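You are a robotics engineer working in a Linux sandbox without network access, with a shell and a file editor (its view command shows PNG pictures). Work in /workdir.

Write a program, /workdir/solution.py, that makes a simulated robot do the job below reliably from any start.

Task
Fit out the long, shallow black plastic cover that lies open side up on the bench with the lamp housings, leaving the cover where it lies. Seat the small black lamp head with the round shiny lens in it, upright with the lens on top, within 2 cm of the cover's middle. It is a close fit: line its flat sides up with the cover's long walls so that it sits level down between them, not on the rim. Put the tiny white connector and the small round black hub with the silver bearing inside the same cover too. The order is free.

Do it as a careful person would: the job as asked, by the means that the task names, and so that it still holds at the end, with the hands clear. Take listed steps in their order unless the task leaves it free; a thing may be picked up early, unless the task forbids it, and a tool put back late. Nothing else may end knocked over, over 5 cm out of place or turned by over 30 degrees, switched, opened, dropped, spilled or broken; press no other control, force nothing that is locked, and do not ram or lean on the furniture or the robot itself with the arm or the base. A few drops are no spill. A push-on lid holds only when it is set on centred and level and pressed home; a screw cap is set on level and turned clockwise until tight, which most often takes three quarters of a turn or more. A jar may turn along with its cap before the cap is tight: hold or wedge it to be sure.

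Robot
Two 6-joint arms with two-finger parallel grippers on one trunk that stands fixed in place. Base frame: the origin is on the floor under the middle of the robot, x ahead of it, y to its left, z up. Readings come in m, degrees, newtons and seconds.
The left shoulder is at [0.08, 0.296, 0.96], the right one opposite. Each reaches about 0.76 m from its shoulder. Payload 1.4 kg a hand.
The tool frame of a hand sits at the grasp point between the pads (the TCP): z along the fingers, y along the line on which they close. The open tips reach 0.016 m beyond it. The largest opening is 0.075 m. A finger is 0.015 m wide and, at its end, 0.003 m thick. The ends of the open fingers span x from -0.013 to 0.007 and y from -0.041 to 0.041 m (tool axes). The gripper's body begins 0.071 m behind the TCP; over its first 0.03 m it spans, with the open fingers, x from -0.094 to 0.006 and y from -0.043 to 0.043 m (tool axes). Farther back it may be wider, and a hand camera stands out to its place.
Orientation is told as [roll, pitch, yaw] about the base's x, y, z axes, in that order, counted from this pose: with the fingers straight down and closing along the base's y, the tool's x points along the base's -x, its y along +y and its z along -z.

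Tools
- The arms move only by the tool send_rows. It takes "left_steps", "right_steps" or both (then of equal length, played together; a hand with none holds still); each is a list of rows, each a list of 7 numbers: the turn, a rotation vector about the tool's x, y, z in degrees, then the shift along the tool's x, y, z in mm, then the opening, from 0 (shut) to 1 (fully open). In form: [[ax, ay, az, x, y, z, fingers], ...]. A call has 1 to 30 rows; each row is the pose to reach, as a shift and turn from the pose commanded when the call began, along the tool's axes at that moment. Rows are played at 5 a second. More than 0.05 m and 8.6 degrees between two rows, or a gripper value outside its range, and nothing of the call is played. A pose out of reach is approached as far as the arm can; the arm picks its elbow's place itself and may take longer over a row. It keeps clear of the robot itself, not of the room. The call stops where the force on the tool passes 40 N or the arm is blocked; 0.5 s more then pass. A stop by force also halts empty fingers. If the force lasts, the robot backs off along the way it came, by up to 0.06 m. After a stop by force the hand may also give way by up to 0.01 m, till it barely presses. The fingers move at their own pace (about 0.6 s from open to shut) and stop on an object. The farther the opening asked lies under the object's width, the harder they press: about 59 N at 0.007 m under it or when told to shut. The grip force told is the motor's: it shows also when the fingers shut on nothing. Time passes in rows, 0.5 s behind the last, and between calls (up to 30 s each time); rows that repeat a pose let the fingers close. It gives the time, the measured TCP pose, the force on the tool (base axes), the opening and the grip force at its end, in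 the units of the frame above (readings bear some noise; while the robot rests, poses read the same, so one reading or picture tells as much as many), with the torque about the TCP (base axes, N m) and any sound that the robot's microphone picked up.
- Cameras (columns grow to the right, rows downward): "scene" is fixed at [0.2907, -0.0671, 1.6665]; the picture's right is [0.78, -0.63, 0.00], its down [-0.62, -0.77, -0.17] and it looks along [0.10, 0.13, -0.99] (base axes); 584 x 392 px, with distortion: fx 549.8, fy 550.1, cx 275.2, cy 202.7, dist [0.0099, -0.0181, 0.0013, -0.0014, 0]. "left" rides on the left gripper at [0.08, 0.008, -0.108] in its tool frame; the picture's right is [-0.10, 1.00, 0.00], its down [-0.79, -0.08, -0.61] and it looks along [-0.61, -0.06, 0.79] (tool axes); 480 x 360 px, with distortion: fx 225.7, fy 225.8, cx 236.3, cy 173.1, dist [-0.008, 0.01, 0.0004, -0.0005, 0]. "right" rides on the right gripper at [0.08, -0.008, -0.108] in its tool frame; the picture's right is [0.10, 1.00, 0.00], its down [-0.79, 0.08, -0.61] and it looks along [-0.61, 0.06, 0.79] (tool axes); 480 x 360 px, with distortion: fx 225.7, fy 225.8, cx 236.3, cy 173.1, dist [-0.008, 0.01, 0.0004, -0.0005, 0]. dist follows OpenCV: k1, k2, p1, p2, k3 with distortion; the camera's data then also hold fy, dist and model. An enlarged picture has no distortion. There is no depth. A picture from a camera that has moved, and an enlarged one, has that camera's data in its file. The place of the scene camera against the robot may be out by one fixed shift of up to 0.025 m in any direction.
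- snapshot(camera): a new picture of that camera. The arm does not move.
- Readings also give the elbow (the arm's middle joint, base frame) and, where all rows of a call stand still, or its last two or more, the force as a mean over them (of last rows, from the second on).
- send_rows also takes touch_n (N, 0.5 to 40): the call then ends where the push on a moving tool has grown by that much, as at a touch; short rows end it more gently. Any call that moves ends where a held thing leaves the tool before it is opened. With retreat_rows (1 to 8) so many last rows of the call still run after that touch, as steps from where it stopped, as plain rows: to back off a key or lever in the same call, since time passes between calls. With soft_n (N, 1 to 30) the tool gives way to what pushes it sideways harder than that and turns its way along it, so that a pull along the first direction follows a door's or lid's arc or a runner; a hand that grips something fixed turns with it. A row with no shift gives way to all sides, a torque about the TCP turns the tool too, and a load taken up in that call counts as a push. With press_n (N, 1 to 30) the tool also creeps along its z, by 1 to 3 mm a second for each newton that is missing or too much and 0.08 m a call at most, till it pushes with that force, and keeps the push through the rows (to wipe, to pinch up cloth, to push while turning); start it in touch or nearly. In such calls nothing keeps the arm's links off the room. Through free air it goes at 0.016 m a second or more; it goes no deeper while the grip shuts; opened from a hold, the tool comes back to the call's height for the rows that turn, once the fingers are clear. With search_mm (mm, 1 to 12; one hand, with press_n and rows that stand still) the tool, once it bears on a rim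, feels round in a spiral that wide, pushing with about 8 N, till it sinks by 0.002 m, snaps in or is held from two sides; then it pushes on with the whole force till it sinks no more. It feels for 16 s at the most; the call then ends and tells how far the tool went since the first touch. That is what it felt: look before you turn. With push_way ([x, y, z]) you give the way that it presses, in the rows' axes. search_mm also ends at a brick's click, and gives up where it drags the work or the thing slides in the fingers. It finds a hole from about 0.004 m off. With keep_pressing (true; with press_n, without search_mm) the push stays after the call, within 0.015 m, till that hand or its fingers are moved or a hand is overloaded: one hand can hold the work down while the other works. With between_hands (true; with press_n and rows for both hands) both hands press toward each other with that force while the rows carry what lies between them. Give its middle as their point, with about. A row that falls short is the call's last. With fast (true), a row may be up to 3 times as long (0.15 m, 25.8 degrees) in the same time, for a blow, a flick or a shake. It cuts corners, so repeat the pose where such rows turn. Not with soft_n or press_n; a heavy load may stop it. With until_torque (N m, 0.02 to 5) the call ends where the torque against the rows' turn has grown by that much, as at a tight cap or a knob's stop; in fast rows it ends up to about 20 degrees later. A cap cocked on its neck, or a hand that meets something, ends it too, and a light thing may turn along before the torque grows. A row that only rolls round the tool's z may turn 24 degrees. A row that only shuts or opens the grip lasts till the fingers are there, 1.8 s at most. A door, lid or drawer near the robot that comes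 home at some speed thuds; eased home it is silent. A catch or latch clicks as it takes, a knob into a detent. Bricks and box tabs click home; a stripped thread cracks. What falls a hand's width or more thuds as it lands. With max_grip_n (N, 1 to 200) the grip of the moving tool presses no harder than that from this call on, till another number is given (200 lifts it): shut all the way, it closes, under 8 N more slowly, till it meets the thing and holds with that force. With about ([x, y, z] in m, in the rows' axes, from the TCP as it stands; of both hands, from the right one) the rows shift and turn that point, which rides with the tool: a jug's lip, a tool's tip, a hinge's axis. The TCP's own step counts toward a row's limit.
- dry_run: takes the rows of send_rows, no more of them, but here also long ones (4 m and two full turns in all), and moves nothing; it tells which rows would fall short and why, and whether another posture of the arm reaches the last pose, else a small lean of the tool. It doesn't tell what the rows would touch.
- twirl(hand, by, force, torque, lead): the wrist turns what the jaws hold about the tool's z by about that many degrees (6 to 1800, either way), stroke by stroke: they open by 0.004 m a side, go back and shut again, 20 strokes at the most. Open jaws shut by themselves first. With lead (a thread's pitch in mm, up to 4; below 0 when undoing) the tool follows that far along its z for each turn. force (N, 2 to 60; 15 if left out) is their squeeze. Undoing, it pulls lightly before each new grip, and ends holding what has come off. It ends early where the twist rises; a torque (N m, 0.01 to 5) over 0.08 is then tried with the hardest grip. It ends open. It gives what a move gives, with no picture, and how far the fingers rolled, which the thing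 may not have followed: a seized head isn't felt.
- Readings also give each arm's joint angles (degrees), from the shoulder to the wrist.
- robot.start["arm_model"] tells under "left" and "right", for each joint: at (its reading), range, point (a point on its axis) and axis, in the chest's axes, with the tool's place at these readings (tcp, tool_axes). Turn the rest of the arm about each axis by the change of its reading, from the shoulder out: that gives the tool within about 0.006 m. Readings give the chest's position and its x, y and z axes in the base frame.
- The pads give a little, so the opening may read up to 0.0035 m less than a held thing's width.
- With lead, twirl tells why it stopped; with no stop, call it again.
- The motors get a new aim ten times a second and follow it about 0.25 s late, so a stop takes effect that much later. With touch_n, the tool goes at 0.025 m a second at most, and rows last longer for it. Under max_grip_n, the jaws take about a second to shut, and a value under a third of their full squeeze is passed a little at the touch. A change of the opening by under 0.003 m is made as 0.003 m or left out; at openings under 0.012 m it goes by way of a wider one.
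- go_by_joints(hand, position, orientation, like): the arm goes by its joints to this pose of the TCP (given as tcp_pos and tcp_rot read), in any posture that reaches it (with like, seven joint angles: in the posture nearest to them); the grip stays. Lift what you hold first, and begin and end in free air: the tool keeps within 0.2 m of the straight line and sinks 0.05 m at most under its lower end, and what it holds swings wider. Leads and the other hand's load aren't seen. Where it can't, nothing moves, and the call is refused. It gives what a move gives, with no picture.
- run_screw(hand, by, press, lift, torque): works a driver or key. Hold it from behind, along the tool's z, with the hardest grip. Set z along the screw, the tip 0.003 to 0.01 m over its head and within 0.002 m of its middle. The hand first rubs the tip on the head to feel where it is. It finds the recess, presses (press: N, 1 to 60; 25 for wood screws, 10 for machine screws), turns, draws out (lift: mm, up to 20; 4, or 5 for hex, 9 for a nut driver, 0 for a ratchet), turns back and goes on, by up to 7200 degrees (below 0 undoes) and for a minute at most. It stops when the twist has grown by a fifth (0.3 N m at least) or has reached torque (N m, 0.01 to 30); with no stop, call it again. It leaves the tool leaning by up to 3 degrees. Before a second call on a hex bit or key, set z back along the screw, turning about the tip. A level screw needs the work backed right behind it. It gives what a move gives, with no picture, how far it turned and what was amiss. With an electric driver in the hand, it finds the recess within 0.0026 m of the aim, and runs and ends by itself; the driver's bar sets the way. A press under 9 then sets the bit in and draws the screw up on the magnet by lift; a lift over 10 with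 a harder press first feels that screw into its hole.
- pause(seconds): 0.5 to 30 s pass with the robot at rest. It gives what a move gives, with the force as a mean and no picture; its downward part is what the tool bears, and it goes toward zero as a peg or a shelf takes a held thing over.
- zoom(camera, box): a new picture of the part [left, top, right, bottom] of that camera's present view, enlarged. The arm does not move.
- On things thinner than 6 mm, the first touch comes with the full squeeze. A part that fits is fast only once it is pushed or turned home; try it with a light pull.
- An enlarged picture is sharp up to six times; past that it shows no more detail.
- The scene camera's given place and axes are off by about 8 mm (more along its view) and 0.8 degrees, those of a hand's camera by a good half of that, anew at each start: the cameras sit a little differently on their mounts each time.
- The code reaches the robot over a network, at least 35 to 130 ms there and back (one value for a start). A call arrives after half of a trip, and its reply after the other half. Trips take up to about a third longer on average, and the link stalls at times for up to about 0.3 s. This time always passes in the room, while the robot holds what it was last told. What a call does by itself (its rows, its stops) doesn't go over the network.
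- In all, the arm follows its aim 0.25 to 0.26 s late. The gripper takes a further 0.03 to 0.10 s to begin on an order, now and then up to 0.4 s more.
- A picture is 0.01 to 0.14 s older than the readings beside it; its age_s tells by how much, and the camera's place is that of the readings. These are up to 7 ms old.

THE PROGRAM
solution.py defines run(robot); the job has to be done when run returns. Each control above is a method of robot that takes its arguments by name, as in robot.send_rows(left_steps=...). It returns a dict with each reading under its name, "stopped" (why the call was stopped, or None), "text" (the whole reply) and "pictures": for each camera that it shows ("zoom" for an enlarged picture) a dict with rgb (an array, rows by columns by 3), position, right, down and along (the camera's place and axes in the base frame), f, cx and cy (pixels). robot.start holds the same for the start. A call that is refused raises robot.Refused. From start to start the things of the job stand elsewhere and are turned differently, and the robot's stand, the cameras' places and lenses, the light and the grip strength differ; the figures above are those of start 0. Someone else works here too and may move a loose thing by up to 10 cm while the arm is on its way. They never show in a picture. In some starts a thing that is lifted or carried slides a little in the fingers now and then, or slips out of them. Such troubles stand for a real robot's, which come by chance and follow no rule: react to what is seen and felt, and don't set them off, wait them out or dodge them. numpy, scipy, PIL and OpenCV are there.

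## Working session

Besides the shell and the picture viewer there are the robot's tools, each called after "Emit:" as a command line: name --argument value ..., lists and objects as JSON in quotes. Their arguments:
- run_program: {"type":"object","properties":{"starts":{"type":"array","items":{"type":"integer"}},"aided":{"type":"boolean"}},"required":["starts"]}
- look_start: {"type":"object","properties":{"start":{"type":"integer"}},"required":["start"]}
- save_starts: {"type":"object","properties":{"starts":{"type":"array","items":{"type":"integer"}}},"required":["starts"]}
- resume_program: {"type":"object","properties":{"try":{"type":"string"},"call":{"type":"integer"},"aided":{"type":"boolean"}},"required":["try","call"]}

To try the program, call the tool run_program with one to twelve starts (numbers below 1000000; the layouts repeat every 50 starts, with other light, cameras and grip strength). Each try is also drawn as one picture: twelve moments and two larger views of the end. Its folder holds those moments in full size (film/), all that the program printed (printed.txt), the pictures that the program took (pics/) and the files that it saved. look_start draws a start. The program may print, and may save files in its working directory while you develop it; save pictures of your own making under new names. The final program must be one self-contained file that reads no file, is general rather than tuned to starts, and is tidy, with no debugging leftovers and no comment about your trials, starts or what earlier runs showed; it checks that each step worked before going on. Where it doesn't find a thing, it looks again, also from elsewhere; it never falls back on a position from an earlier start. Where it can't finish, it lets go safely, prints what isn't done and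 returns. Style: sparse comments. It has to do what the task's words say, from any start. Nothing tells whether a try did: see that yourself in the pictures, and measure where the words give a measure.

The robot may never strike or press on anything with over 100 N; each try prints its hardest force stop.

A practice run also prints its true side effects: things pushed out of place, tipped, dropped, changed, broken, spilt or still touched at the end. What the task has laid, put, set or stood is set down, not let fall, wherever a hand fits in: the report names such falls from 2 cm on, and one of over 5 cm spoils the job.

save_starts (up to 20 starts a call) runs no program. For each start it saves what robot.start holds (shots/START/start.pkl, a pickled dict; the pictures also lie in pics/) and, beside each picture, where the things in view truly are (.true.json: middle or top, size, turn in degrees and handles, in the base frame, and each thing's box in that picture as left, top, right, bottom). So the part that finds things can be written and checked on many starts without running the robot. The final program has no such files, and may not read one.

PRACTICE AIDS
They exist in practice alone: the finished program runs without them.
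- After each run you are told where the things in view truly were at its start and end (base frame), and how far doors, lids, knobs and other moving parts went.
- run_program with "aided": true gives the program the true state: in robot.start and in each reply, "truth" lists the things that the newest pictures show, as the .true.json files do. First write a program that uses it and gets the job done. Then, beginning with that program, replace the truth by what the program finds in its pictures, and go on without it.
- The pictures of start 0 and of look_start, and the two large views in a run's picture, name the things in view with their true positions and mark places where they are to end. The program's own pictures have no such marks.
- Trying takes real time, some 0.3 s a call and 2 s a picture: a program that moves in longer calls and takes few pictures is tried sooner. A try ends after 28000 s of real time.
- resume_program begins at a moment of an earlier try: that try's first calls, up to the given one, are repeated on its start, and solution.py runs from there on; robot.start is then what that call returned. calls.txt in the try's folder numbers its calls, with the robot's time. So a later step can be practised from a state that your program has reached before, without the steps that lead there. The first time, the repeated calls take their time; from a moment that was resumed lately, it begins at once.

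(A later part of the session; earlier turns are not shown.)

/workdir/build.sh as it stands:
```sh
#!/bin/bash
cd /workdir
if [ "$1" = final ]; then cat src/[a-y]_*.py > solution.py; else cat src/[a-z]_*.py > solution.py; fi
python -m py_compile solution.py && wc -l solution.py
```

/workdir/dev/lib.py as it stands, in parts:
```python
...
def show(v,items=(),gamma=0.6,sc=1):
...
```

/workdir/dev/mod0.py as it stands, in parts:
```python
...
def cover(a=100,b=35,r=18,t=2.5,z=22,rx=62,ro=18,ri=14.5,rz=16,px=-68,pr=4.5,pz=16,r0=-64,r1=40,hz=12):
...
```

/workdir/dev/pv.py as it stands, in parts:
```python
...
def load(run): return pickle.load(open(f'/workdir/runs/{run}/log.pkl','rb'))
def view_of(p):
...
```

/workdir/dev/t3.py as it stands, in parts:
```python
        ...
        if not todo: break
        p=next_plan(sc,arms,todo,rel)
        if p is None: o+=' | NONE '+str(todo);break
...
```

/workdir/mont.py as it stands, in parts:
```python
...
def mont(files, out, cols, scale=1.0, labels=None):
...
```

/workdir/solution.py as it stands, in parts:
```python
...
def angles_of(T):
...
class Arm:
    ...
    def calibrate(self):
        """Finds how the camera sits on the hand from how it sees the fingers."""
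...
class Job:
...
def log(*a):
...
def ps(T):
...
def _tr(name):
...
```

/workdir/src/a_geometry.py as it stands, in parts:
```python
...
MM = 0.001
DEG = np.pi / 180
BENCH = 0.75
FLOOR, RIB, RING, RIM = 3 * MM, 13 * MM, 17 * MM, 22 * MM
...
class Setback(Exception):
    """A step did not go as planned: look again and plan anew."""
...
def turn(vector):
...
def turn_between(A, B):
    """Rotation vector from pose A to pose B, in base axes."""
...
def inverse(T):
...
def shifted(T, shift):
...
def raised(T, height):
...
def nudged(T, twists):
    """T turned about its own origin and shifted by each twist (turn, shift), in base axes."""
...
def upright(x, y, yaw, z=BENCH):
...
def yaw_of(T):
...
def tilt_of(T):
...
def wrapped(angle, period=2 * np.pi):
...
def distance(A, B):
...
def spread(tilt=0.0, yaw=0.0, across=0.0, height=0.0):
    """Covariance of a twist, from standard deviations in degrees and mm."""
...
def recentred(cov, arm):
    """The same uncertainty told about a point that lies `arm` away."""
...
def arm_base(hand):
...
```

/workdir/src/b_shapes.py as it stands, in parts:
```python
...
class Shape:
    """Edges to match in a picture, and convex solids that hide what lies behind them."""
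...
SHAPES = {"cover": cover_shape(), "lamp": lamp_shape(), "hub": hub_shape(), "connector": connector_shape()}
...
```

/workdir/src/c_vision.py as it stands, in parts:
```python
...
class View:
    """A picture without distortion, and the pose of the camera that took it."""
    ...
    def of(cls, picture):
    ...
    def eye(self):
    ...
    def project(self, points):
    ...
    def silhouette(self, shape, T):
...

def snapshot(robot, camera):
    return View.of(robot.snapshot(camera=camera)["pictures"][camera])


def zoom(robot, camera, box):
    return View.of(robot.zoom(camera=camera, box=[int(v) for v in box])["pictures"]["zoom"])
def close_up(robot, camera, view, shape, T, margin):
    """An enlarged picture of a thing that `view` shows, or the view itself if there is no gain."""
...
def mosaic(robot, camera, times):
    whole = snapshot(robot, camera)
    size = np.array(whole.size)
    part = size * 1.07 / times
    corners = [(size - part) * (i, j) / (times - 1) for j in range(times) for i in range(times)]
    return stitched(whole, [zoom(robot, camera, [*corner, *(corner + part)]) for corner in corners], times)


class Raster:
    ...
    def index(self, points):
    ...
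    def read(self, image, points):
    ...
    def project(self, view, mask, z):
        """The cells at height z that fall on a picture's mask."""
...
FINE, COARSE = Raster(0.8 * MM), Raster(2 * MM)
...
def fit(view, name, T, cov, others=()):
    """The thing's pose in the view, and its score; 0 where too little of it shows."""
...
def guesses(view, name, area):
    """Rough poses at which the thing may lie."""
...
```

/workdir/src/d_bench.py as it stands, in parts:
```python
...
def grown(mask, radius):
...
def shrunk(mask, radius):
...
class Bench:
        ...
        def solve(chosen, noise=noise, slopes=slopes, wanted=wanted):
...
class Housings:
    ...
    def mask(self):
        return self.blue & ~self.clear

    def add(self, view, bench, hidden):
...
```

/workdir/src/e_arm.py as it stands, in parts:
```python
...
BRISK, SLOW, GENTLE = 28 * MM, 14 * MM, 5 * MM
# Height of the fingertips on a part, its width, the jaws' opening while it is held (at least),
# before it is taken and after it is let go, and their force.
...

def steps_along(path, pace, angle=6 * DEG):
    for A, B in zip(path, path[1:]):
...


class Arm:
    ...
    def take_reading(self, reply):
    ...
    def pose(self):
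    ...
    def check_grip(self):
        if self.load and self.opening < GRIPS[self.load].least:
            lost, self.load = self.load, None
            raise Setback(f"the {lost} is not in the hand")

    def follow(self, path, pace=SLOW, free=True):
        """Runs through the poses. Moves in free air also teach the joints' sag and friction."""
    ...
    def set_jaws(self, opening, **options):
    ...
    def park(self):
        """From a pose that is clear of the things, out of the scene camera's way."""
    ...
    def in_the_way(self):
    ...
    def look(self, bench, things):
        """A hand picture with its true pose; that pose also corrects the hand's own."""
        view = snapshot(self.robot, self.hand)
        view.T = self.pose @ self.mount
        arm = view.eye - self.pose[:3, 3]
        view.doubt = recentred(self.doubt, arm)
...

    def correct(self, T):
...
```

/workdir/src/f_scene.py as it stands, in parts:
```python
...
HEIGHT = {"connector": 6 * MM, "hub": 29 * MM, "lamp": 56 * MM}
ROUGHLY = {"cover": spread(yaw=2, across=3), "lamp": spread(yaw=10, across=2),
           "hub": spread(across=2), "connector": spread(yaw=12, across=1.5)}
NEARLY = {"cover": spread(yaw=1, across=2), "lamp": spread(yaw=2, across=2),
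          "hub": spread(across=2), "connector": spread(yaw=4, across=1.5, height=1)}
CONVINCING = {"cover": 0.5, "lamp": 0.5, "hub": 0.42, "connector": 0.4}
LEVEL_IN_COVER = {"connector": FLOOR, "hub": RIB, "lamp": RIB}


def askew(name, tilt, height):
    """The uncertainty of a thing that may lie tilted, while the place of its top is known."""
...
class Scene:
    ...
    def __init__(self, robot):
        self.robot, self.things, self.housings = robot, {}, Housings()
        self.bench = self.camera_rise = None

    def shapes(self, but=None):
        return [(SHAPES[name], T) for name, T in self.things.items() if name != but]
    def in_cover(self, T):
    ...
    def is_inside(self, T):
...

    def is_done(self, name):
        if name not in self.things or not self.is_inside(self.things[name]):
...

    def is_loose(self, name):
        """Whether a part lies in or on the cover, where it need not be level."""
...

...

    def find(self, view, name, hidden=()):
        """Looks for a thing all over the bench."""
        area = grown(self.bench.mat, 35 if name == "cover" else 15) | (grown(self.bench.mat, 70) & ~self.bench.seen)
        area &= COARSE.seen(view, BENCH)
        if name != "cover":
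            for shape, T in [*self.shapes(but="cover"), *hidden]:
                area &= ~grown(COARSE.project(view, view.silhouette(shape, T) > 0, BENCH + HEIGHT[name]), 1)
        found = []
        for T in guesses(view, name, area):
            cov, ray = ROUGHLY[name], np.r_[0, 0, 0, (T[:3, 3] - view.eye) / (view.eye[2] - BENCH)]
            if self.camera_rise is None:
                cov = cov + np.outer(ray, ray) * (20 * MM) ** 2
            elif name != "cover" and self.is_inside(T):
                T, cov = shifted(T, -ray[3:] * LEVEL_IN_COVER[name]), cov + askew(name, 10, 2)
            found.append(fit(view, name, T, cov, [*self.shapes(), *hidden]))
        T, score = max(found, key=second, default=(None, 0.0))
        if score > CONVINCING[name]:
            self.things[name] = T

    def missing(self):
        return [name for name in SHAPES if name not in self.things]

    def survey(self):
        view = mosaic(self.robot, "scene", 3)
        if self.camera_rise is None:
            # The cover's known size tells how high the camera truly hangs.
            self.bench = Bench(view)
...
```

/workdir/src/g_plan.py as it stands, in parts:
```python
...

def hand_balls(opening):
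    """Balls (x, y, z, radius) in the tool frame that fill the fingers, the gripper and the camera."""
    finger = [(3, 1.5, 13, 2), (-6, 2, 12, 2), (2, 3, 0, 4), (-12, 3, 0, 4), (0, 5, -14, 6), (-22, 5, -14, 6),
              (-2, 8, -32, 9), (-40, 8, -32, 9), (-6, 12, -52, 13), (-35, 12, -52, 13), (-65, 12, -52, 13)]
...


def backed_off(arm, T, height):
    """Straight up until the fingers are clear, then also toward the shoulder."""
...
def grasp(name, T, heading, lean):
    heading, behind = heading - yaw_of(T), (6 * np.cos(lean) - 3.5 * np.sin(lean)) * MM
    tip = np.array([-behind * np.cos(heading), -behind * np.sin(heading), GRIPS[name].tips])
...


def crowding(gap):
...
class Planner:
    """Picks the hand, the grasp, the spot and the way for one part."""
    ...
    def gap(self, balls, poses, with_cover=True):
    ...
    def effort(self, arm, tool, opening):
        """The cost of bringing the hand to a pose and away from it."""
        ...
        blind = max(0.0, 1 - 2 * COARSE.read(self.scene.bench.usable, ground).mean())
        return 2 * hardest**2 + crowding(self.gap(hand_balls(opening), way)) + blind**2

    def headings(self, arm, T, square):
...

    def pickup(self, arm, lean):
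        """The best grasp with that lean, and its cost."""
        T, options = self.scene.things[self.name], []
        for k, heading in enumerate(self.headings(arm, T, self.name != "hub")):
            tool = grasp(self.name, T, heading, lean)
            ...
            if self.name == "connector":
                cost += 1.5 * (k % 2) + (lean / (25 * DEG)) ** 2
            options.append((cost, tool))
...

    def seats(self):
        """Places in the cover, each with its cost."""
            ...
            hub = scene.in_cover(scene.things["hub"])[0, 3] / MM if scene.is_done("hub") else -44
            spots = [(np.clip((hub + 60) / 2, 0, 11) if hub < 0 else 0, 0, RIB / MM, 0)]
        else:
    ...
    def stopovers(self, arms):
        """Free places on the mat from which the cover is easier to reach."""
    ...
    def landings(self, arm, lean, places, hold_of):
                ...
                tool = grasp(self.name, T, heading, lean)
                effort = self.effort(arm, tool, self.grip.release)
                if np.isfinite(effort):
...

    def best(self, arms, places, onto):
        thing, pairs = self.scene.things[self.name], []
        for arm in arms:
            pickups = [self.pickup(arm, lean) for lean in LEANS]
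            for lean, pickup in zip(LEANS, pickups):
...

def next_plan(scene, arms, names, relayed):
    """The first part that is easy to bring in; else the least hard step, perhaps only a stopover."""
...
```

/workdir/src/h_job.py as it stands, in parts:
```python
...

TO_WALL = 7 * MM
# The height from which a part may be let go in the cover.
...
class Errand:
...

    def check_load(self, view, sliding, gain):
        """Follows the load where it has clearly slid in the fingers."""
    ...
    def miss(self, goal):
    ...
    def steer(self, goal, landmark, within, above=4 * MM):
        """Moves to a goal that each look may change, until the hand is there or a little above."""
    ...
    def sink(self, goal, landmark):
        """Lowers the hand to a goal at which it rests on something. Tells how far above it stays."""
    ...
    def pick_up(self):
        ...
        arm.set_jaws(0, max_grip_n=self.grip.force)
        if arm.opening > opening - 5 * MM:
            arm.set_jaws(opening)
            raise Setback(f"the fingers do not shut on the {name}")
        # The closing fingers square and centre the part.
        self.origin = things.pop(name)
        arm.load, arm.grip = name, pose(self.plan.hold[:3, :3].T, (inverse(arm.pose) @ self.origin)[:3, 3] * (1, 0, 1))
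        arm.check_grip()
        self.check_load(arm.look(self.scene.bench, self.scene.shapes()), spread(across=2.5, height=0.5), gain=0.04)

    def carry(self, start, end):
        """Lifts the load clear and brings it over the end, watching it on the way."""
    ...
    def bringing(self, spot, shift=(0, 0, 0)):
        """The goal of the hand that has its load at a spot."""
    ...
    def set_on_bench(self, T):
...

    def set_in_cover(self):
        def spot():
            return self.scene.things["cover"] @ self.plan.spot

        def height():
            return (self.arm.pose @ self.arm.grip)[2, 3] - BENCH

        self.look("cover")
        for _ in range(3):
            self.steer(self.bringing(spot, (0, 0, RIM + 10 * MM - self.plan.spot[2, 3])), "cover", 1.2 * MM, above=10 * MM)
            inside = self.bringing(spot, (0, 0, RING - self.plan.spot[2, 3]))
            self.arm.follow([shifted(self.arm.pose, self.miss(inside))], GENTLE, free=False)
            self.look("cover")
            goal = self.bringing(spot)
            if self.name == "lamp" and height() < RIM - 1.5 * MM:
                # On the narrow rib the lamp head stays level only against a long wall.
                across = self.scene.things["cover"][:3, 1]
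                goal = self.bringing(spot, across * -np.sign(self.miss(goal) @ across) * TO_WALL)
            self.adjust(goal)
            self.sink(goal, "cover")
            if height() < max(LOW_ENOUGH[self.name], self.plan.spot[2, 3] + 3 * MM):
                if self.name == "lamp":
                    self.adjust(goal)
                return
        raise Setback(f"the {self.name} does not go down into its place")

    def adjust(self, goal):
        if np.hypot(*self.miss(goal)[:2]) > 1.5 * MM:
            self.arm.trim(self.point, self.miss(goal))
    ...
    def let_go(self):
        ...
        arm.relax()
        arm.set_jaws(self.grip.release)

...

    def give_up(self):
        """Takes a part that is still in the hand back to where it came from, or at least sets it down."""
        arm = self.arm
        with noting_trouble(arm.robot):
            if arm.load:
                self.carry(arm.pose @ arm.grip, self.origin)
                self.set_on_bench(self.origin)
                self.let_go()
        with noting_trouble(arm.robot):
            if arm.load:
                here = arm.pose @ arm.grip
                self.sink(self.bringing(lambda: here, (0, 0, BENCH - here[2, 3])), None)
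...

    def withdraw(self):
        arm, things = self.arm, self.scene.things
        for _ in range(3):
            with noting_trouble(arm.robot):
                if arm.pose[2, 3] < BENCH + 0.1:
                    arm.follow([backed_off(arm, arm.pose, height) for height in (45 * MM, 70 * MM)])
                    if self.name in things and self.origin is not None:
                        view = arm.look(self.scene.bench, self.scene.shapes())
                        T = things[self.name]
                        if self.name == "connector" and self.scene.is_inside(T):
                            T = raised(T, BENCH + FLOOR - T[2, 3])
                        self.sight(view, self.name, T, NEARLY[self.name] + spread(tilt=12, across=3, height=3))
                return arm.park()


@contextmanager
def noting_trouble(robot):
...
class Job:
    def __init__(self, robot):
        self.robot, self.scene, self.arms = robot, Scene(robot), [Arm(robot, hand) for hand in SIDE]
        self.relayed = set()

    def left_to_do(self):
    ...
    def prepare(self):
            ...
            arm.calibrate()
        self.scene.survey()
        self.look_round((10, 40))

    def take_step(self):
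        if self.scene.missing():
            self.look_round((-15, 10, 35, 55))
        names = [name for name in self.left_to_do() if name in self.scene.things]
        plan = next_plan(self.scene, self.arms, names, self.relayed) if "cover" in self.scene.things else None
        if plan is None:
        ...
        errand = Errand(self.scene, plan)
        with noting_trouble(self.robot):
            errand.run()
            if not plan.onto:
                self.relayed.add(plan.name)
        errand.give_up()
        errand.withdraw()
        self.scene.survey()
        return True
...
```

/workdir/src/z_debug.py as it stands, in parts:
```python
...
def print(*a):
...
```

View /workdir/v/m1.png

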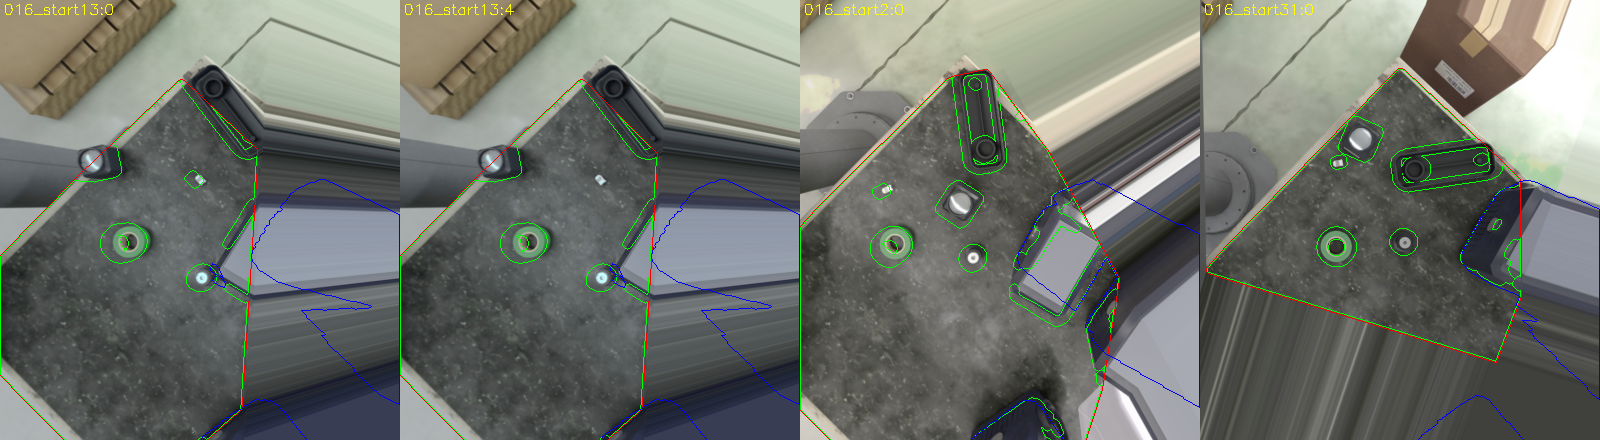

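```bash
cd /workdir; grep -A9 "LETGO hub" runs/016_start3/log.txt | grep "hub\|survey" | sed 's/  */ /g' | cut -c1-170 | head -8; grep -h " hub \[" runs/016_start*/log.txt | grep -v "fit\|find\|LETGO" | grep rel | sed 's/  */ /g; s/\[ /[/g' | awk '{print $9,$10,$11,$12,$13,$14,$15,$20,$21,$22,$26,$27,$28,$29,$30}' | uniq | awk 'NR%3==1' | head -14; grep -h "fit.* con\|find con" runs/016_start*/log.txt | grep "#-1" | grep rel | awk '{print $5}' | sort | uniq -c | tr '\n' ' '
```

```text
 166.2 LETGO hub [-43.6 -7.4 13.4] r[ 0.2 -0.5 130.3] | true [515. -61.] yaw -165.0 tilt 17 z [ 2. 39.] rel [-41.7 -14.3 20. ]
 168.2 fit #66 hub 0.79 [527.1 -68.1 17.2] r[-38.6 -16.6 31.5] moved [ 0.1 -6.1 3.8] | true [515. -61.] yaw -165.0 tilt 17 z [ 2. 39.] rel [-41.7 -14.3 20. ]
 177.0 fit #-1 hub 0.64 [528. -67.7 18.5] r[-30.1 -16.7 29.1] moved [0.9 0.2 1.4] | true [515. -61.] yaw -165.0 tilt 17 z [ 2. 39.] rel [-41.7 -14.3 20. ]
 237.7 LETGO hub [-45. -7.5 15.9] r[ 0.1 -0.9 129.6] | true [517. -59.] yaw -164.0 tilt 17 z [ 2. 39.] rel [-44.2 -12.9 20. ]
 239.6 fit #107 hub 0.76 [528.6 -56. 15.6] r[ -9.4 -31.5 27.5] moved [ 0.7 4. -0.2] | true [517. -59.] yaw -164.0 tilt 17 z [ 2. 39.] rel [-44.2 -12.9 20. ]
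 246.9 fit #-1 hub 0.67 [530.1 -56. 16.8] r[-11.5 -27.2 28.5] moved [1.6 0.2 1.1] | true [517. -59.] yaw -164.0 tilt 17 z [ 2. 39.] rel [-44.2 -12.9 20. ]
[-48.4 4.5 18.5] r[13.9 -36.5 -130.8] | 147.0 tilt 18 rel [-45.1 14.7 20. ]
3.4] [-46.4 7.9 19. ] r[12.1 -27.9 -35.] yaw 147.0 [2. 38.] rel [-45.1 14.7
[-46. 8.6 19.7] r[11.5 -27.1 -129.6] | 147.0 tilt 18 rel [-45.1 14.7 20. ]
[-43.4 6.9 12.9] r[13.7 13.8 130.6] | 139.0 tilt 19 rel [-42.7 11.9 21. ]
[-49.1 -6.3 16.8] r[-11.5 -27.2 133.4] | -164.0 tilt 17 rel [-44.2 -12.9 20. ]
[-48.3 -8.6 17.9] r[-10.6 -20.9 133.2] | -164.0 tilt 17 rel [-44.9 -14.1 20. ]
[-48.5 -8.9 18.7] r[-9.9 -20.8 133. ] yaw -164.0 tilt 39.] rel [-44.9 -14.1 20.
28.3] [-51.3 -9.4 19. ] r[-10.9 -19.1 [510. -52.] yaw z [2. 39.] rel [-48.1
[-43.1 8.6 18.5] r[-5.2 17.9 72.5] | -40.0 tilt 17 rel [-45. 13.6 20. ]
[-50.1 -9.4 11.5] r[-11.5 -19.5 146.9] | 43.0 tilt 17 rel [-45.6 -14.5 20. ]
[-49.6 -9.5 10.7] r[-11.5 -18.5 146.3] | 44.0 tilt 17 rel [-45.8 -13.7 20. ]
[-37.7 7.5 18.3] r[-9.1 -1.4 45.9] | 98.0 tilt 18 rel [-41.8 14.2 20. ]
      1 0.01       1 0.02       1 0.39       1 0.70       4 0.71       1 0.72       1 0.73      10 0.74       4 0.75       4 0.76       5 0.77      13 0.78       1 0.80 
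```

```bash
cd /workdir/dev; cat > t15.py <<'E'
from pv import *
ims=[];labs=[]
for a in sys.argv[1:]:
    run,k=a.split(':');p=load(run)['pics'][int(k)];n,T0,T,cov=p['items'][0];v=view_of(p)
    T2,sc=fit(v,n,T0,cov,[(Shape([],[s/MM for s in so]),W) for so,W in p.get('others',[])])
    ims.append(show(v,[(SHAPES[n],T2)],.55,400/v.size[0]));labs.append('%s s%.2f tilt%.0f z%.0f'%(a[9:],sc,tilt_of(T2)/DEG,T2[2,3]*1e3-750))
mont(ims,'/workdir/v/m1.png',4,1,labs)
E
python t15.py $(for r in ../runs/016_start*; do grep -A4 "LETGO hub" $r/log.txt | grep "fit #[0-9]* hub" | awk -v r=$(basename $r) '{print r":"substr($3,2)}'; done | head -8)
```

```text
(no output)
```

View /workdir/v/m1.png

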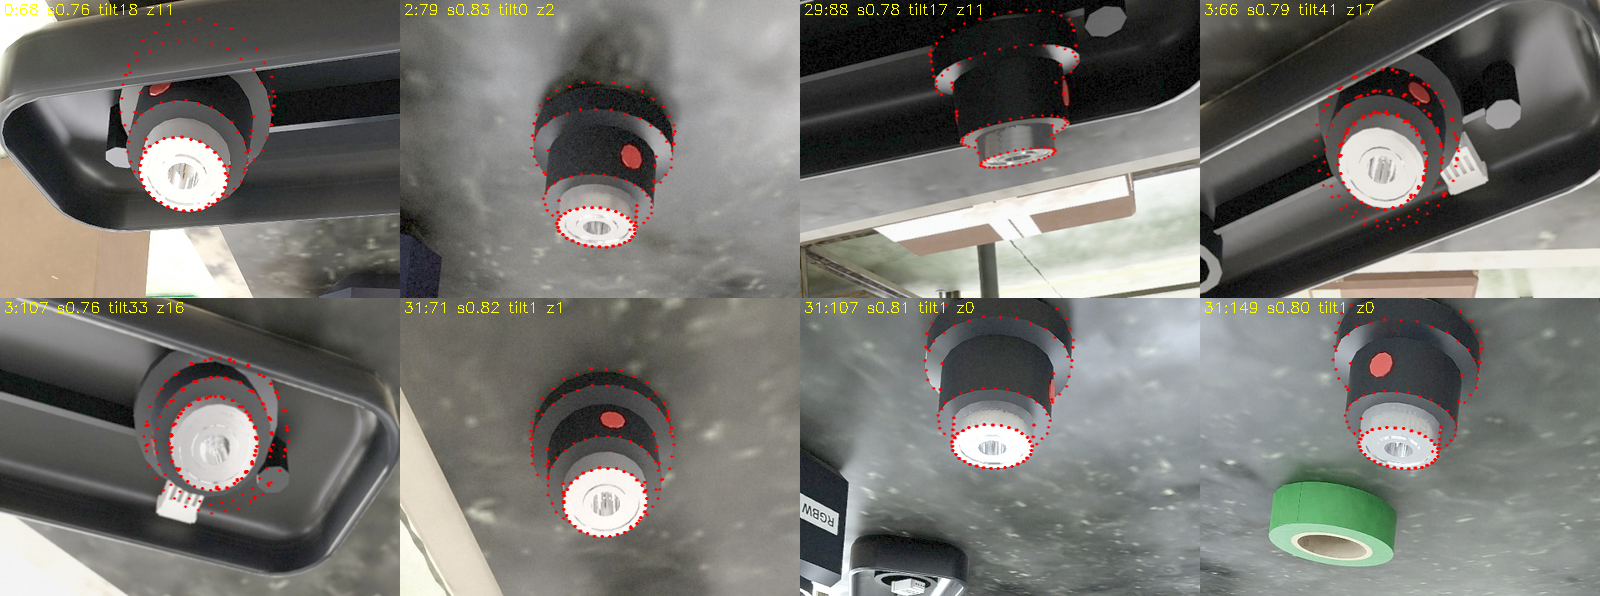

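```bash
cd /workdir; cp -r src src_016; python - <<'E'
def edit(p,*pairs):
    s=open(p).read()
    for a,b in pairs:
        if isinstance(a,tuple): i=s.index(a[0]); a=s[i:s.index(a[1],i)] if a[1] else s[i:]
        assert s.count(a)==1,(p,a,s.count(a)); s=s.replace(a,b)
    open(p,'w').write(s)
open('dev/edit.py','w').write('''def edit(p,*pairs):
    p='/workdir/src/'+p;s=open(p).read()
    for a,b in pairs:
        if isinstance(a,tuple): i=s.index(a[0]); a=s[i:s.index(a[1],i)] if a[1] else s[i:]
        assert s.count(a)==1,(p,a,s.count(a)); s=s.replace(a,b)
    open(p,'w').write(s)
''')
edit('src/d_bench.py',('''        return self.blue & ~self.clear
''','''        mask = self.blue & ~self.clear
        return mask & grown(shrunk(mask, 9), 15)
'''))
edit('src/c_vision.py',('''def snapshot(robot, camera):
    return View.of(robot.snapshot(camera=camera)["pictures"][camera])


''',''),('whole = snapshot(robot, camera)','whole = View.of(robot.snapshot(camera=camera)["pictures"][camera])'))
edit('src/e_arm.py',(('# Height of the fingertips','def steps_along'),'''# The height of the fingertips on a part, its width, the range of openings that is a sound grip on it,
# the opening before it is taken, how much wider the jaws go to let go of it, and their force.
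Grip = namedtuple("Grip", "tips width sound opening release force")
GRIPS = {"lamp": Grip(26 * MM, 56 * MM, (52 * MM, 59 * MM), 75 * MM, 12 * MM, 40),
         "hub": Grip(12 * MM, 31 * MM, (28 * MM, 41 * MM), 52 * MM, 13 * MM, 30),
         "connector": Grip(0.0, 12 * MM, (4 * MM, 19 * MM), 24 * MM, 8 * MM, 10)}


'''),
('self.opening < GRIPS[self.load].least','self.opening < 0.6 * GRIPS[self.load].sound[0]'),
('''        view = snapshot(self.robot, self.hand)
        view.T = self.pose @ self.mount
''','''        for _ in range(4):
            before, reply = self.read, self.robot.snapshot(camera=self.hand)
            self.take_reading(reply)
            if distance(before, self.read) < 0.7 * MM:
                break
            self.take_reading(self.robot.pause(seconds=1))
        self.check_grip()
        view = View.of(reply["pictures"][self.hand])
        view.T = self.pose @ self.mount
'''))
edit('src/f_scene.py',
('CONVINCING = {"cover": 0.5, "lamp": 0.5, "hub": 0.42, "connector": 0.4}\nLEVEL_IN_COVER = {"connector": FLOOR, "hub": RIB, "lamp": RIB}\n',
 'CONVINCING = {"cover": 0.45, "lamp": 0.48, "hub": 0.44, "connector": 0.42}\n'),
('''        self.bench = self.camera_rise = None
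''','''        self.bench = self.camera_rise = None
        self.homes, self.mishaps, self.level_enough = {}, [], 5 * DEG
'''),
(('    def is_done','    def is_loose'),'''    def settled(self, name, T):
        """How a part comes to lie that is let go at T in the cover."""
        x, y, _ = self.in_cover(T)[:3, 3]
        if name == "hub" and x < 30 * MM:
            # It is too wide for the floor beside the rib, and leans on it.
            return self.things["cover"] @ pose(turn([-np.sign(y) * 18 * DEG, 0, 0]), (x, np.sign(y) * 11 * MM, 10 * MM))
        return raised(T, BENCH + {"connector": FLOOR, "hub": RING, "lamp": RIB}[name] - T[2, 3])

    def is_done(self, name):
        if name not in self.things or not self.is_inside(self.things[name]):
            return False
        T = self.in_cover(self.things[name])
        x, y, z = T[:3, 3]
        if name == "lamp":
            square = abs(wrapped(yaw_of(T), np.pi / 2)) < 7 * DEG
            return abs(x) < 17 * MM and abs(y) < 7 * MM and z < 18.5 * MM and tilt_of(T) < self.level_enough and square
        # Until the lamp head is in, the others have to leave room for it.
        lamp_is_in = "lamp" in self.things and self.is_inside(self.things["lamp"])
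        if name == "hub":
            return z < 21 * MM and abs(y) < 17 * MM and (lamp_is_in or not -37 * MM < x < 54 * MM)
        return z < 10 * MM and (lamp_is_in or abs(y) > 8 * MM or not -34 * MM < x < 48 * MM)

'''),
(('    def find','    def missing'),'''    def find(self, view, name, hidden=()):
        """Looks for a thing all over the mat, and then beyond its edges."""
        free = COARSE.seen(view, BENCH)
        if name != "cover":
            for shape, T in [*self.shapes(but="cover"), *hidden]:
                free &= ~grown(COARSE.project(view, view.silhouette(shape, T) > 0, BENCH + HEIGHT[name]), 1)
        near = grown(self.bench.mat, 35 if name == "cover" else 15) | (grown(self.bench.mat, 70) & ~self.bench.seen)
        for area, caution in ((near, 0.0), (grown(self.bench.mat, 55) & ~near, 0.15)):
            if (area & free).any():
                found = [fit(view, name, *self.supposed(view, name, T), [*self.shapes(), *hidden])
                         for T in guesses(view, name, area & free)]
                T, score = max(found, key=second, default=(None, 0.0))
                if score > CONVINCING[name] + caution:
                    self.things[name] = T
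                    return

    def supposed(self, view, name, T):
        """The pose and doubt from which to fit a thing that seems to stand at T."""
        ray = np.r_[0, 0, 0, (T[:3, 3] - view.eye) / (view.eye[2] - BENCH)]
        if self.camera_rise is None:
            return T, ROUGHLY[name] + np.outer(ray, ray) * (20 * MM) ** 2
        if name == "cover" or not self.is_inside(T):
            return T, ROUGHLY[name]
        return self.settled(name, shifted(T, -ray[3:] * (FLOOR if name == "connector" else RIB))), ROUGHLY[name] + askew(name, 8, 2)

'''))
edit('src/g_plan.py',
(('SPOTS = ','\n\ndef hand_balls'),'''SPOTS = {"hub": [(-44, 9, 13, 0), (-44, -9, 13, 0), (60, 0, 17, 12)],
         "connector": [(x, y, z, cost + 1.5 * (z > 3)) for x, cost in [(-49, 0), (-80, 1), (-15, 1.5), (25, 1.5)]
                       for y in (-17, 17) for z in (3, 12)]}
'''),
('(6 * np.cos(lean) - 3.5 * np.sin(lean)) * MM','(7 - 10 * lean) * MM'),
('''        return 2 * hardest**2 + crowding(self.gap(hand_balls(opening), way)) + blind**2
''','''        failed = sum(distance(T, tool) < 25 * MM and np.linalg.norm(turn_between(T, tool)) < 12 * DEG for T in self.scene.mishaps)
        return 2 * hardest**2 + crowding(self.gap(hand_balls(opening), way)) + blind**2 + failed
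'''),
('''    def pickup(self, arm, lean):
        """The best grasp with that lean, and its cost."""
        T, options = self.scene.things[self.name], []
''','''    def pickup(self, arm, T, lean):
        """The best grasp with that lean, and its cost."""
        options = []
'''),
('cost += 1.5 * (k % 2)','cost += 2.5 * (k % 2)'),
('''spots = [(np.clip((hub + 60) / 2, 0, 11) if hub < 0 else 0, 0, RIB / MM, 0)]''','''spots = [(np.clip((hub + 60) / 2, 0, 10) if hub < 0 else 0, 0, RIB / MM, 0)]'''),
('self.effort(arm, tool, self.grip.release)','self.effort(arm, tool, self.grip.width + self.grip.release)'),
('''    def best(self, arms, places, onto):
        thing, pairs = self.scene.things[self.name], []
''','''    def best(self, arms, thing, places, onto):
        pairs = []
'''),
('self.pickup(arm, lean) for','self.pickup(arm, thing, lean) for'),
(('def next_plan',None),'''def next_plan(scene, arms, names):
    """The first part that is easy to bring in; else the least hard step, perhaps only to a stopover."""
    plans = []
    for name in names:
        planner, thing = Planner(scene, name), scene.things[name]
        # Once it is seated, the lamp head is in the way of the other parts.
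        early = 10 * (name == "lamp" and len(names) > 1)
        direct = planner.best(arms, thing, planner.seats(), "cover")
        if direct:
            plans.append((direct.cost + early, direct))
        if not direct or direct.cost > 5:
            relay = planner.best(arms, thing, planner.stopovers(arms), None)
            onward = relay and planner.best(arms, relay.spot, planner.seats(), "cover")
            if onward:
                plans.append((relay.cost + onward.cost + 2 + early, relay))
        if plans and min(cost for cost, _ in plans) < 8:
            break
    return min(plans, key=first, default=(0, None))[1]


'''))
edit('src/h_job.py',
(('TO_WALL =','    def check_load'),'''TO_WALL, OFF_WALL = 7 * MM, 4 * DEG
# The height from which a part may be let go in the cover.
LOW_ENOUGH = {"connector": 16 * MM, "hub": 20 * MM, "lamp": 18.5 * MM}


class Errand:
    """One part taken by one hand to one place."""

    def __init__(self, scene, plan):
        self.scene, self.plan, self.arm, self.name = scene, plan, plan.arm, plan.name
        self.grip, self.surveyed, self.origin = GRIPS[plan.name], dict(scene.things), None

    def look(self, landmark=None, insist=False):
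        """Corrects the hand's pose, the load's seat in it and the landmark's place from one picture."""
        view = self.arm.look(self.scene.bench, self.scene.shapes())
        if landmark:
            leeway = spread(yaw=0.3, across=0.6) if landmark == "cover" else self.scene.leeway(landmark)
            seen = self.sight(view, landmark, self.surveyed[landmark], [leeway, 8 * leeway])
            if (insist or landmark != "cover") and not seen:
                raise Setback(f"the {landmark} is not where it was")
        if self.arm.load:
            self.check_load(view, spread(across=1, height=4), gain=0.1)

    def sight(self, view, name, T, leeways):
        """Looks for a thing near T, and farther from it unless it is plainly there."""
        near = view if name == "cover" else close_up(self.arm.robot, self.arm.hand, view, SHAPES[name], T, 20 * MM)
        doubt, fits = recentred(view.doubt, T[:3, 3] - view.eye), []
        for leeway in leeways:
            seen, score = fit(near, name, T, leeway + doubt, self.arm.in_the_way() + self.scene.shapes(but=name))
            fits.append((score - 0.04 * len(fits), seen, leeway))
            if score > 0.62:
                break
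        score, seen, leeway = max(fits, key=first)
        if score < CONVINCING[name]:
            return False
        # The surprise is shared between the thing and the camera, by how unsure each was.
        surprise = np.r_[turn_between(T, seen), seen[:3, 3] - T[:3, 3]]
        self.scene.things[name] = nudged(T, leeway @ np.linalg.solve(leeway + doubt, surprise))
        view.T = self.scene.things[name] @ inverse(seen) @ view.T
        self.arm.correct(view.T @ inverse(self.arm.mount))
        return True

'''),
('''        if arm.opening > opening - 5 * MM:
            arm.set_jaws(opening)
            raise Setback(f"the fingers do not shut on the {name}")
''','''        if not self.grip.sound[0] < arm.opening < self.grip.sound[1]:
            arm.set_jaws(opening)
            raise Setback(f"the fingers get no sound grip on the {name}")
'''),
('''        arm.check_grip()
        self.check_load''','''        if not self.scene.is_inside(self.origin):
            self.scene.homes[name] = self.origin
        self.check_load'''),
(('    def set_in_cover','    def adjust'),'''    def set_in_cover(self):
        def at(spot, shift=(0, 0, 0)):
            return self.bringing(lambda: self.scene.things["cover"] @ shifted(spot, shift))

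        def height():
            return (self.arm.pose @ self.arm.grip)[2, 3] - BENCH

        self.look("cover", insist=True)
        spot, side = self.plan.spot, np.zeros(3)
        if self.name == "lamp":
            # On the narrow rib it stays level only against a long wall, toward which it tips a little.
            side[1] = -np.sign(self.scene.things["cover"][:3, 1] @ (self.arm.pose[:3, 3] - arm_base(self.arm.hand)))
            spot = nudged(spot, (side[1] * OFF_WALL, 0, 0, 0, 0, 0))
        goal = at(spot, side * TO_WALL)
        for _ in range(3):
            self.steer(at(spot, (0, 0, RIM + 10 * MM - spot[2, 3])), "cover", 1.2 * MM, above=10 * MM)
            inside = at(spot, (0, 0, RING - spot[2, 3]))
            self.arm.follow([shifted(self.arm.pose, self.miss(inside))], GENTLE, free=False)
            self.look("cover")
            self.adjust(goal if height() < RIM - 1.5 * MM else inside)
            self.sink(goal if height() < RIM - 1.5 * MM else at(spot), "cover")
            if height() < max(LOW_ENOUGH[self.name], spot[2, 3] + 3 * MM):
                if self.name == "lamp":
                    self.adjust(goal)
                return
        raise Setback(f"the {self.name} does not go down into its place")

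'''),
('arm.set_jaws(self.grip.release)','arm.set_jaws(arm.opening + self.grip.release)'),
(('    def give_up','        with noting_trouble(arm.robot):\n            if arm.load:\n                here'),'''    def give_up(self):
        """Takes a part that is still in the hand back to its place on the bench, or at least sets it down."""
        arm = self.arm
        self.scene.mishaps.append(arm.pose)
        with noting_trouble(arm.robot):
            if arm.load and self.name in self.scene.homes:
                home = upright(*self.scene.homes[self.name][:2, 3], yaw_of(self.origin))
                self.carry(arm.pose @ arm.grip, home)
                self.set_on_bench(home)
                self.let_go()
'''),
(('    def withdraw','@contextmanager'),'''    def withdraw(self):
        arm, scene, name = self.arm, self.scene, self.name
        for _ in range(3):
            with noting_trouble(arm.robot):
                if arm.pose[2, 3] < BENCH + 0.1:
                    arm.follow([backed_off(arm, arm.pose, height) for height in (45 * MM, 70 * MM)])
                    if name in scene.things and self.origin is not None and scene.is_inside(scene.things[name]):
                        scene.things[name] = scene.settled(name, scene.things[name])
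                        leeways = [NEARLY[name] + spread(tilt=k, across=k, height=k / 2) for k in (3, 7)]
                        self.sight(arm.look(scene.bench, scene.shapes()), name, scene.things[name], leeways)
                return arm.park()


'''),
('''        self.relayed = set()
''',''),
('next_plan(self.scene, self.arms, names, self.relayed)','next_plan(self.scene, self.arms, names)'),
(('        with noting_trouble(self.robot):\n            errand.run()','        errand.withdraw()'),'''        try:
            errand.run()
        except (Setback, self.robot.Refused) as trouble:
            print(trouble)
            errand.give_up()
'''),
('''        self.scene.survey()
        return True
''','''        self.scene.survey()
        if plan.name == "lamp" and self.scene.is_inside(self.scene.things.get("lamp", pose())):
            # Seating it anew seldom gets it much more level, so each round asks a little less.
            self.scene.level_enough = min(self.scene.level_enough + 1.5 * DEG, 10 * DEG)
        return True
'''))
E
sed -i 's/next_plan(sc,arms,todo,rel)/next_plan(sc,arms,todo)/' dev/t3.py; ./build.sh; cd dev; (python t3.py $(seq 0 19) > /tmp/a.txt &  python t3.py $(seq 20 39) > /tmp/b.txt; wait); cat /tmp/a.txt /tmp/b.txt | sed 's/\[ */[/g; s/  */ /g'
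```

```text
1620 solution.py
 0 | con r 4.8 L5 s0.0/0.3 [-49 11 16] | hub r 2.8 L50 s0.1/0.4 [-44 -9 13] | lam l 1.7 L45 s0.0/0.2 [8 0 13] t5
 1 | con r 2.2 L5 s0.2/0.4 [-48 -15 5] | hub l 1.5 L40 s0.0/0.1 [-44 9 13] | lam r 1.3 L35 s0.0/0.0 [8 0 13] t4
 2 | con r 1.4 L5 s0.3/0.0 [-49 15 5] | hub r 2.8 L50 s0.2/0.0 [-44 -9 13] | lam r 0.8 L30 s0.0/0.0 [8 0 13] t9
 3 | con r 1.5 L5 s0.0/0.2 [-49 -15 5] | hub l 1.4 L40 s0.0/0.0 [-44 9 13] | lam r 0.8 L25 s0.0/0.0 [8 0 13] t9
 4 | con r 6.4 L20 s0.2/0.8 [-49 -16 3] | hub l 3.9 L45 s0.0/0.6 [-44 9 13] | lam r 0.7 L20 s0.0/0.0 [8 0 13] t19
 5 | con r 2.1 L5 s0.4/0.0 [-49 14 5] | hub l 0.8 L25 s0.0/0.0 RELAY | hub r 1.2 L25 s0.0/0.0 [-44 -9 13] | lam r 1.4 L35 s0.0/0.4 [8 0 13] t12
 6 | con l 2.0 L5 s0.0/0.0 [-49 21 6] | hub l 1.5 L40 s0.0/0.0 [-44 -9 13] | lam r 0.7 L20 s0.0/0.0 [8 0 13] t10
 7 | con r 1.9 L5 s0.5/0.2 [-49 15 4] | hub l 1.5 L40 s0.0/0.1 [-44 -9 13] | lam r 1.2 L35 s0.0/0.0 [8 0 13] t8
 8 | con r 2.1 L5 s0.0/0.3 [-49 -15 4] | hub r 1.0 L30 s0.2/0.0 [-44 9 13] | lam r 1.1 L25 s0.0/0.0 [8 0 13] t10
 9 | con r 3.2 L10 s0.0/0.0 [-49 -15 4] | hub l 1.2 L35 s0.0/0.2 [-44 9 13] | lam r 1.2 L30 s0.0/0.3 [8 0 13] t8
10 | con r 2.1 L5 s0.0/0.0 [-49 15 5] | hub r 2.3 L45 s0.1/0.0 [-44 -9 13] | lam l 2.1 L45 s0.0/0.4 [8 0 13] t7
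11 | con r 2.2 L5 s0.0/0.0 [-49 15 5] | hub r 1.3 L35 s0.0/0.0 [-44 -9 13] | lam r 0.9 L25 s0.0/0.3 [8 0 13] t7
12 | con l 2.4 L5 s0.1/0.4 [-49 20 5] | hub l 1.2 L25 s0.0/0.0 [-44 -9 13] | lam l 1.9 L35 s0.0/0.0 [8 0 13] t13
13 | con r 6.5 L35 s0.2/0.5 [25 -18 3] | hub l 0.3 L25 s0.0/0.0 RELAY | hub r 1.6 L45 s0.0/0.1 [-44 -9 13] | lam r 1.9 L40 s0.0/0.1 [8 0 13] t15
14 | con r 3.0 L5 s0.0/0.5 [-49 13 6] | hub r 1.5 L40 s0.0/0.1 [-44 -9 13] | lam l 0.8 L30 s0.0/0.1 [8 0 13] t8
15 | con r 2.0 L15 s0.0/0.0 [-49 -19 4] | lam l 1.0 L40 s0.0/0.0 [8 0 13] | hub l 3.8 L50 s0.9/0.0 RELAY | hub r 6.9 L30 s0.0/0.0 [-44 9 13] t22
16 | con l 4.1 L10 s0.3/0.5 [-49 -13 5] | hub l 2.4 L40 s0.0/0.7 [-44 9 13] | lam r 2.2 L45 s0.0/0.4 [8 0 13] t6
17 | con r 1.5 L5 s0.0/0.3 [-49 -15 5] | hub l 1.4 L35 s0.0/0.3 [-44 9 13] | lam r 1.0 L25 s0.0/0.0 [8 0 13] t9
18 | con r 1.5 L5 s0.0/0.3 [-49 -15 4] | hub r 0.8 L25 s0.0/0.0 [-44 9 13] | lam r 0.9 L25 s0.0/0.0 [8 0 13] t9
19 | con r 1.7 L5 s0.5/0.1 [-49 15 5] | hub l 2.6 L50 s0.0/0.2 [-44 -9 13] | lam r 2.5 L45 s0.0/0.6 [8 0 13] t7
20 | con r 3.3 L25 s0.4/0.4 [-49 16 3] | hub r 1.3 L30 s0.1/0.0 [-44 -9 13] | lam r 1.7 L40 s0.0/0.0 [8 0 13] t6
21 | con r 2.2 L5 s0.0/0.1 [-49 14 5] | hub r 2.7 L50 s0.3/0.0 [-44 -9 13] | lam l 2.1 L45 s0.0/0.4 [8 0 13] t5
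22 | con l 1.3 L5 s0.1/0.0 [-49 15 4] | hub l 1.1 L30 s0.0/0.0 [-44 -9 13] | lam r 1.0 L25 s0.0/0.0 [8 0 13] t11
23 | con r 1.8 L5 s0.2/0.3 [-49 14 5] | hub l 1.1 L35 s0.0/0.0 [-44 -9 13] | lam r 1.3 L35 s0.0/0.2 [8 0 13] t8
24 | con l 2.2 L5 s0.0/0.0 [-49 20 5] | hub l 1.4 L25 s0.2/0.0 [-44 -9 13] | lam l 1.5 L35 s0.0/0.0 [8 0 13] t13
25 | con l 5.9 L5 s0.2/0.4 [-50 -12 16] | hub r 1.9 L40 s0.2/0.2 [-44 9 13] | lam r 0.7 L25 s0.0/0.1 [8 0 13] t14
26 | con r 3.7 L30 s0.0/0.0 [-49 18 3] | hub r 1.0 L30 s0.0/0.0 [-44 -9 13] | lam r 0.7 L20 s0.0/0.0 [8 0 13] t10
27 | con l 1.8 L5 s0.0/0.3 [-49 15 5] | hub l 1.1 L30 s0.0/0.0 [-44 -9 13] | lam r 0.9 L25 s0.1/0.0 [8 0 13] t10
28 | con r 1.3 L5 s0.0/0.0 [-49 15 4] | hub r 1.0 L30 s0.2/0.0 [-44 -9 13] | lam r 1.1 L20 s0.0/0.0 [8 0 13] t9
29 | con l 7.1 L15 s0.8/0.1 [25 -14 4] | hub l 1.5 L40 s0.0/0.4 [-44 -9 13] | lam r 1.2 L35 s0.0/0.2 [8 0 13] t14
30 | con l 3.2 L5 s0.0/0.6 [-49 22 7] | hub l 1.3 L35 s0.0/0.2 [-44 -9 13] | lam r 0.9 L25 s0.0/0.0 [8 0 13] t8
31 | hub r 7.0 L50 s0.5/0.9 [-44 9 13] | con r 12.0 L40 s0.0/0.4 [24 -19 12] HIGH | lam l 2.8 L50 s0.0/0.4 [8 0 13] t24
32 | con r 7.5 L10 s0.2/0.7 [-78 -16 13] | hub l 3.9 L45 s0.0/0.8 [-44 9 13] | lam r 4.1 L55 s0.0/0.0 [8 0 13] t14
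33 | con r 2.0 L20 s0.0/0.0 [-49 -18 3] | hub l 1.1 L30 s0.0/0.2 [-44 9 13] | lam r 1.7 L30 s0.0/0.0 [8 0 13] t12
34 | con r 2.8 L10 s0.0/0.0 [-49 -15 4] | hub l 1.1 L30 s0.0/0.0 [-44 9 13] | lam r 2.9 L20 s0.0/0.2 [8 0 13] HIGH t12
35 | con r 4.2 L5 s0.5/0.6 [25 -14 5] | hub r 1.7 L45 s0.0/0.2 [-44 -9 13] | lam r 0.8 L25 s0.0/0.0 [8 0 13] t7
36 | con l 1.6 L10 s0.0/0.0 [-49 -15 4] | hub l 3.4 L30 s0.0/0.0 [-44 9 13] | lam r 0.8 L20 s0.0/0.0 [8 0 13] t12
37 | con r 5.9 L5 s0.0/0.7 [25 12 16] | hub l 2.7 L45 s0.0/0.3 [-44 9 13] | lam l 1.1 L35 s0.0/0.0 [8 0 13] t14
38 | con l 1.2 L5 s0.0/0.0 [-49 15 5] | hub l 0.8 L25 s0.0/0.0 [-44 -9 13] | lam r 1.1 L30 s0.0/0.0 [8 0 13] t11
39 | con r 4.4 L30 s0.0/0.2 [-49 19 3] | hub l 1.3 L30 s0.0/0.3 [-44 -9 13] | lam l 0.9 L25 s0.0/0.1 [8 0 13] t11
```

```bash
cd /workdir; cat > /tmp/exp.py <<'E'

def _run(robot):
    global OFF_WALL
    job = Job(robot)
    for arm in job.arms:
        arm.park(); arm.calibrate()
    job.scene.survey()
    for k, (pre, relax) in enumerate([(4, 1), (0, 1), (4, 0), (0, 0), (4, 1), (0, 1), (4, 0), (0, 0)]):
        OFF_WALL = pre * DEG
        def let_go(self):
            arm = self.arm
            def rec(tag):
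                self.look("cover") if arm.load else robot.snapshot(camera=arm.hand)
                log("EXP", pre, relax, tag, ps(raised(self.scene.in_cover(arm.pose @ arm.grip), .75)), _tr("lamp").split("]", 1)[1], "F", _STATE["last"].get(arm.hand + "_wrist_force"))
            log("EXP hand", np.degrees(angles_of(self.scene.in_cover(arm.pose))))
            rec("held")
            if relax:
                arm.relax(); rec("relaxed")
            self.scene.things[self.name] = arm.pose @ arm.grip
            arm.load = None
            arm.set_jaws(arm.opening + self.grip.release); rec("open")
        Errand.let_go = let_go
        planner = Planner(job.scene, "lamp")
        planner.seats = lambda: [(0, job.scene.things["cover"] @ upright(6 * MM, 0, 0, RIB))]
        errand = Errand(job.scene, planner.best(job.arms, job.scene.things["lamp"], planner.seats(), "cover"))
        try:
            errand.run()
        except Setback as e:
            print(e); errand.give_up()
        errand.withdraw(); job.scene.survey()
        log("EXP end", ps(raised(job.scene.in_cover(job.scene.things["lamp"]), .75)), _tr("lamp").split("]", 1)[1])
E
./build.sh; cat /tmp/exp.py >> solution.py
```

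```text
1620 solution.py
```

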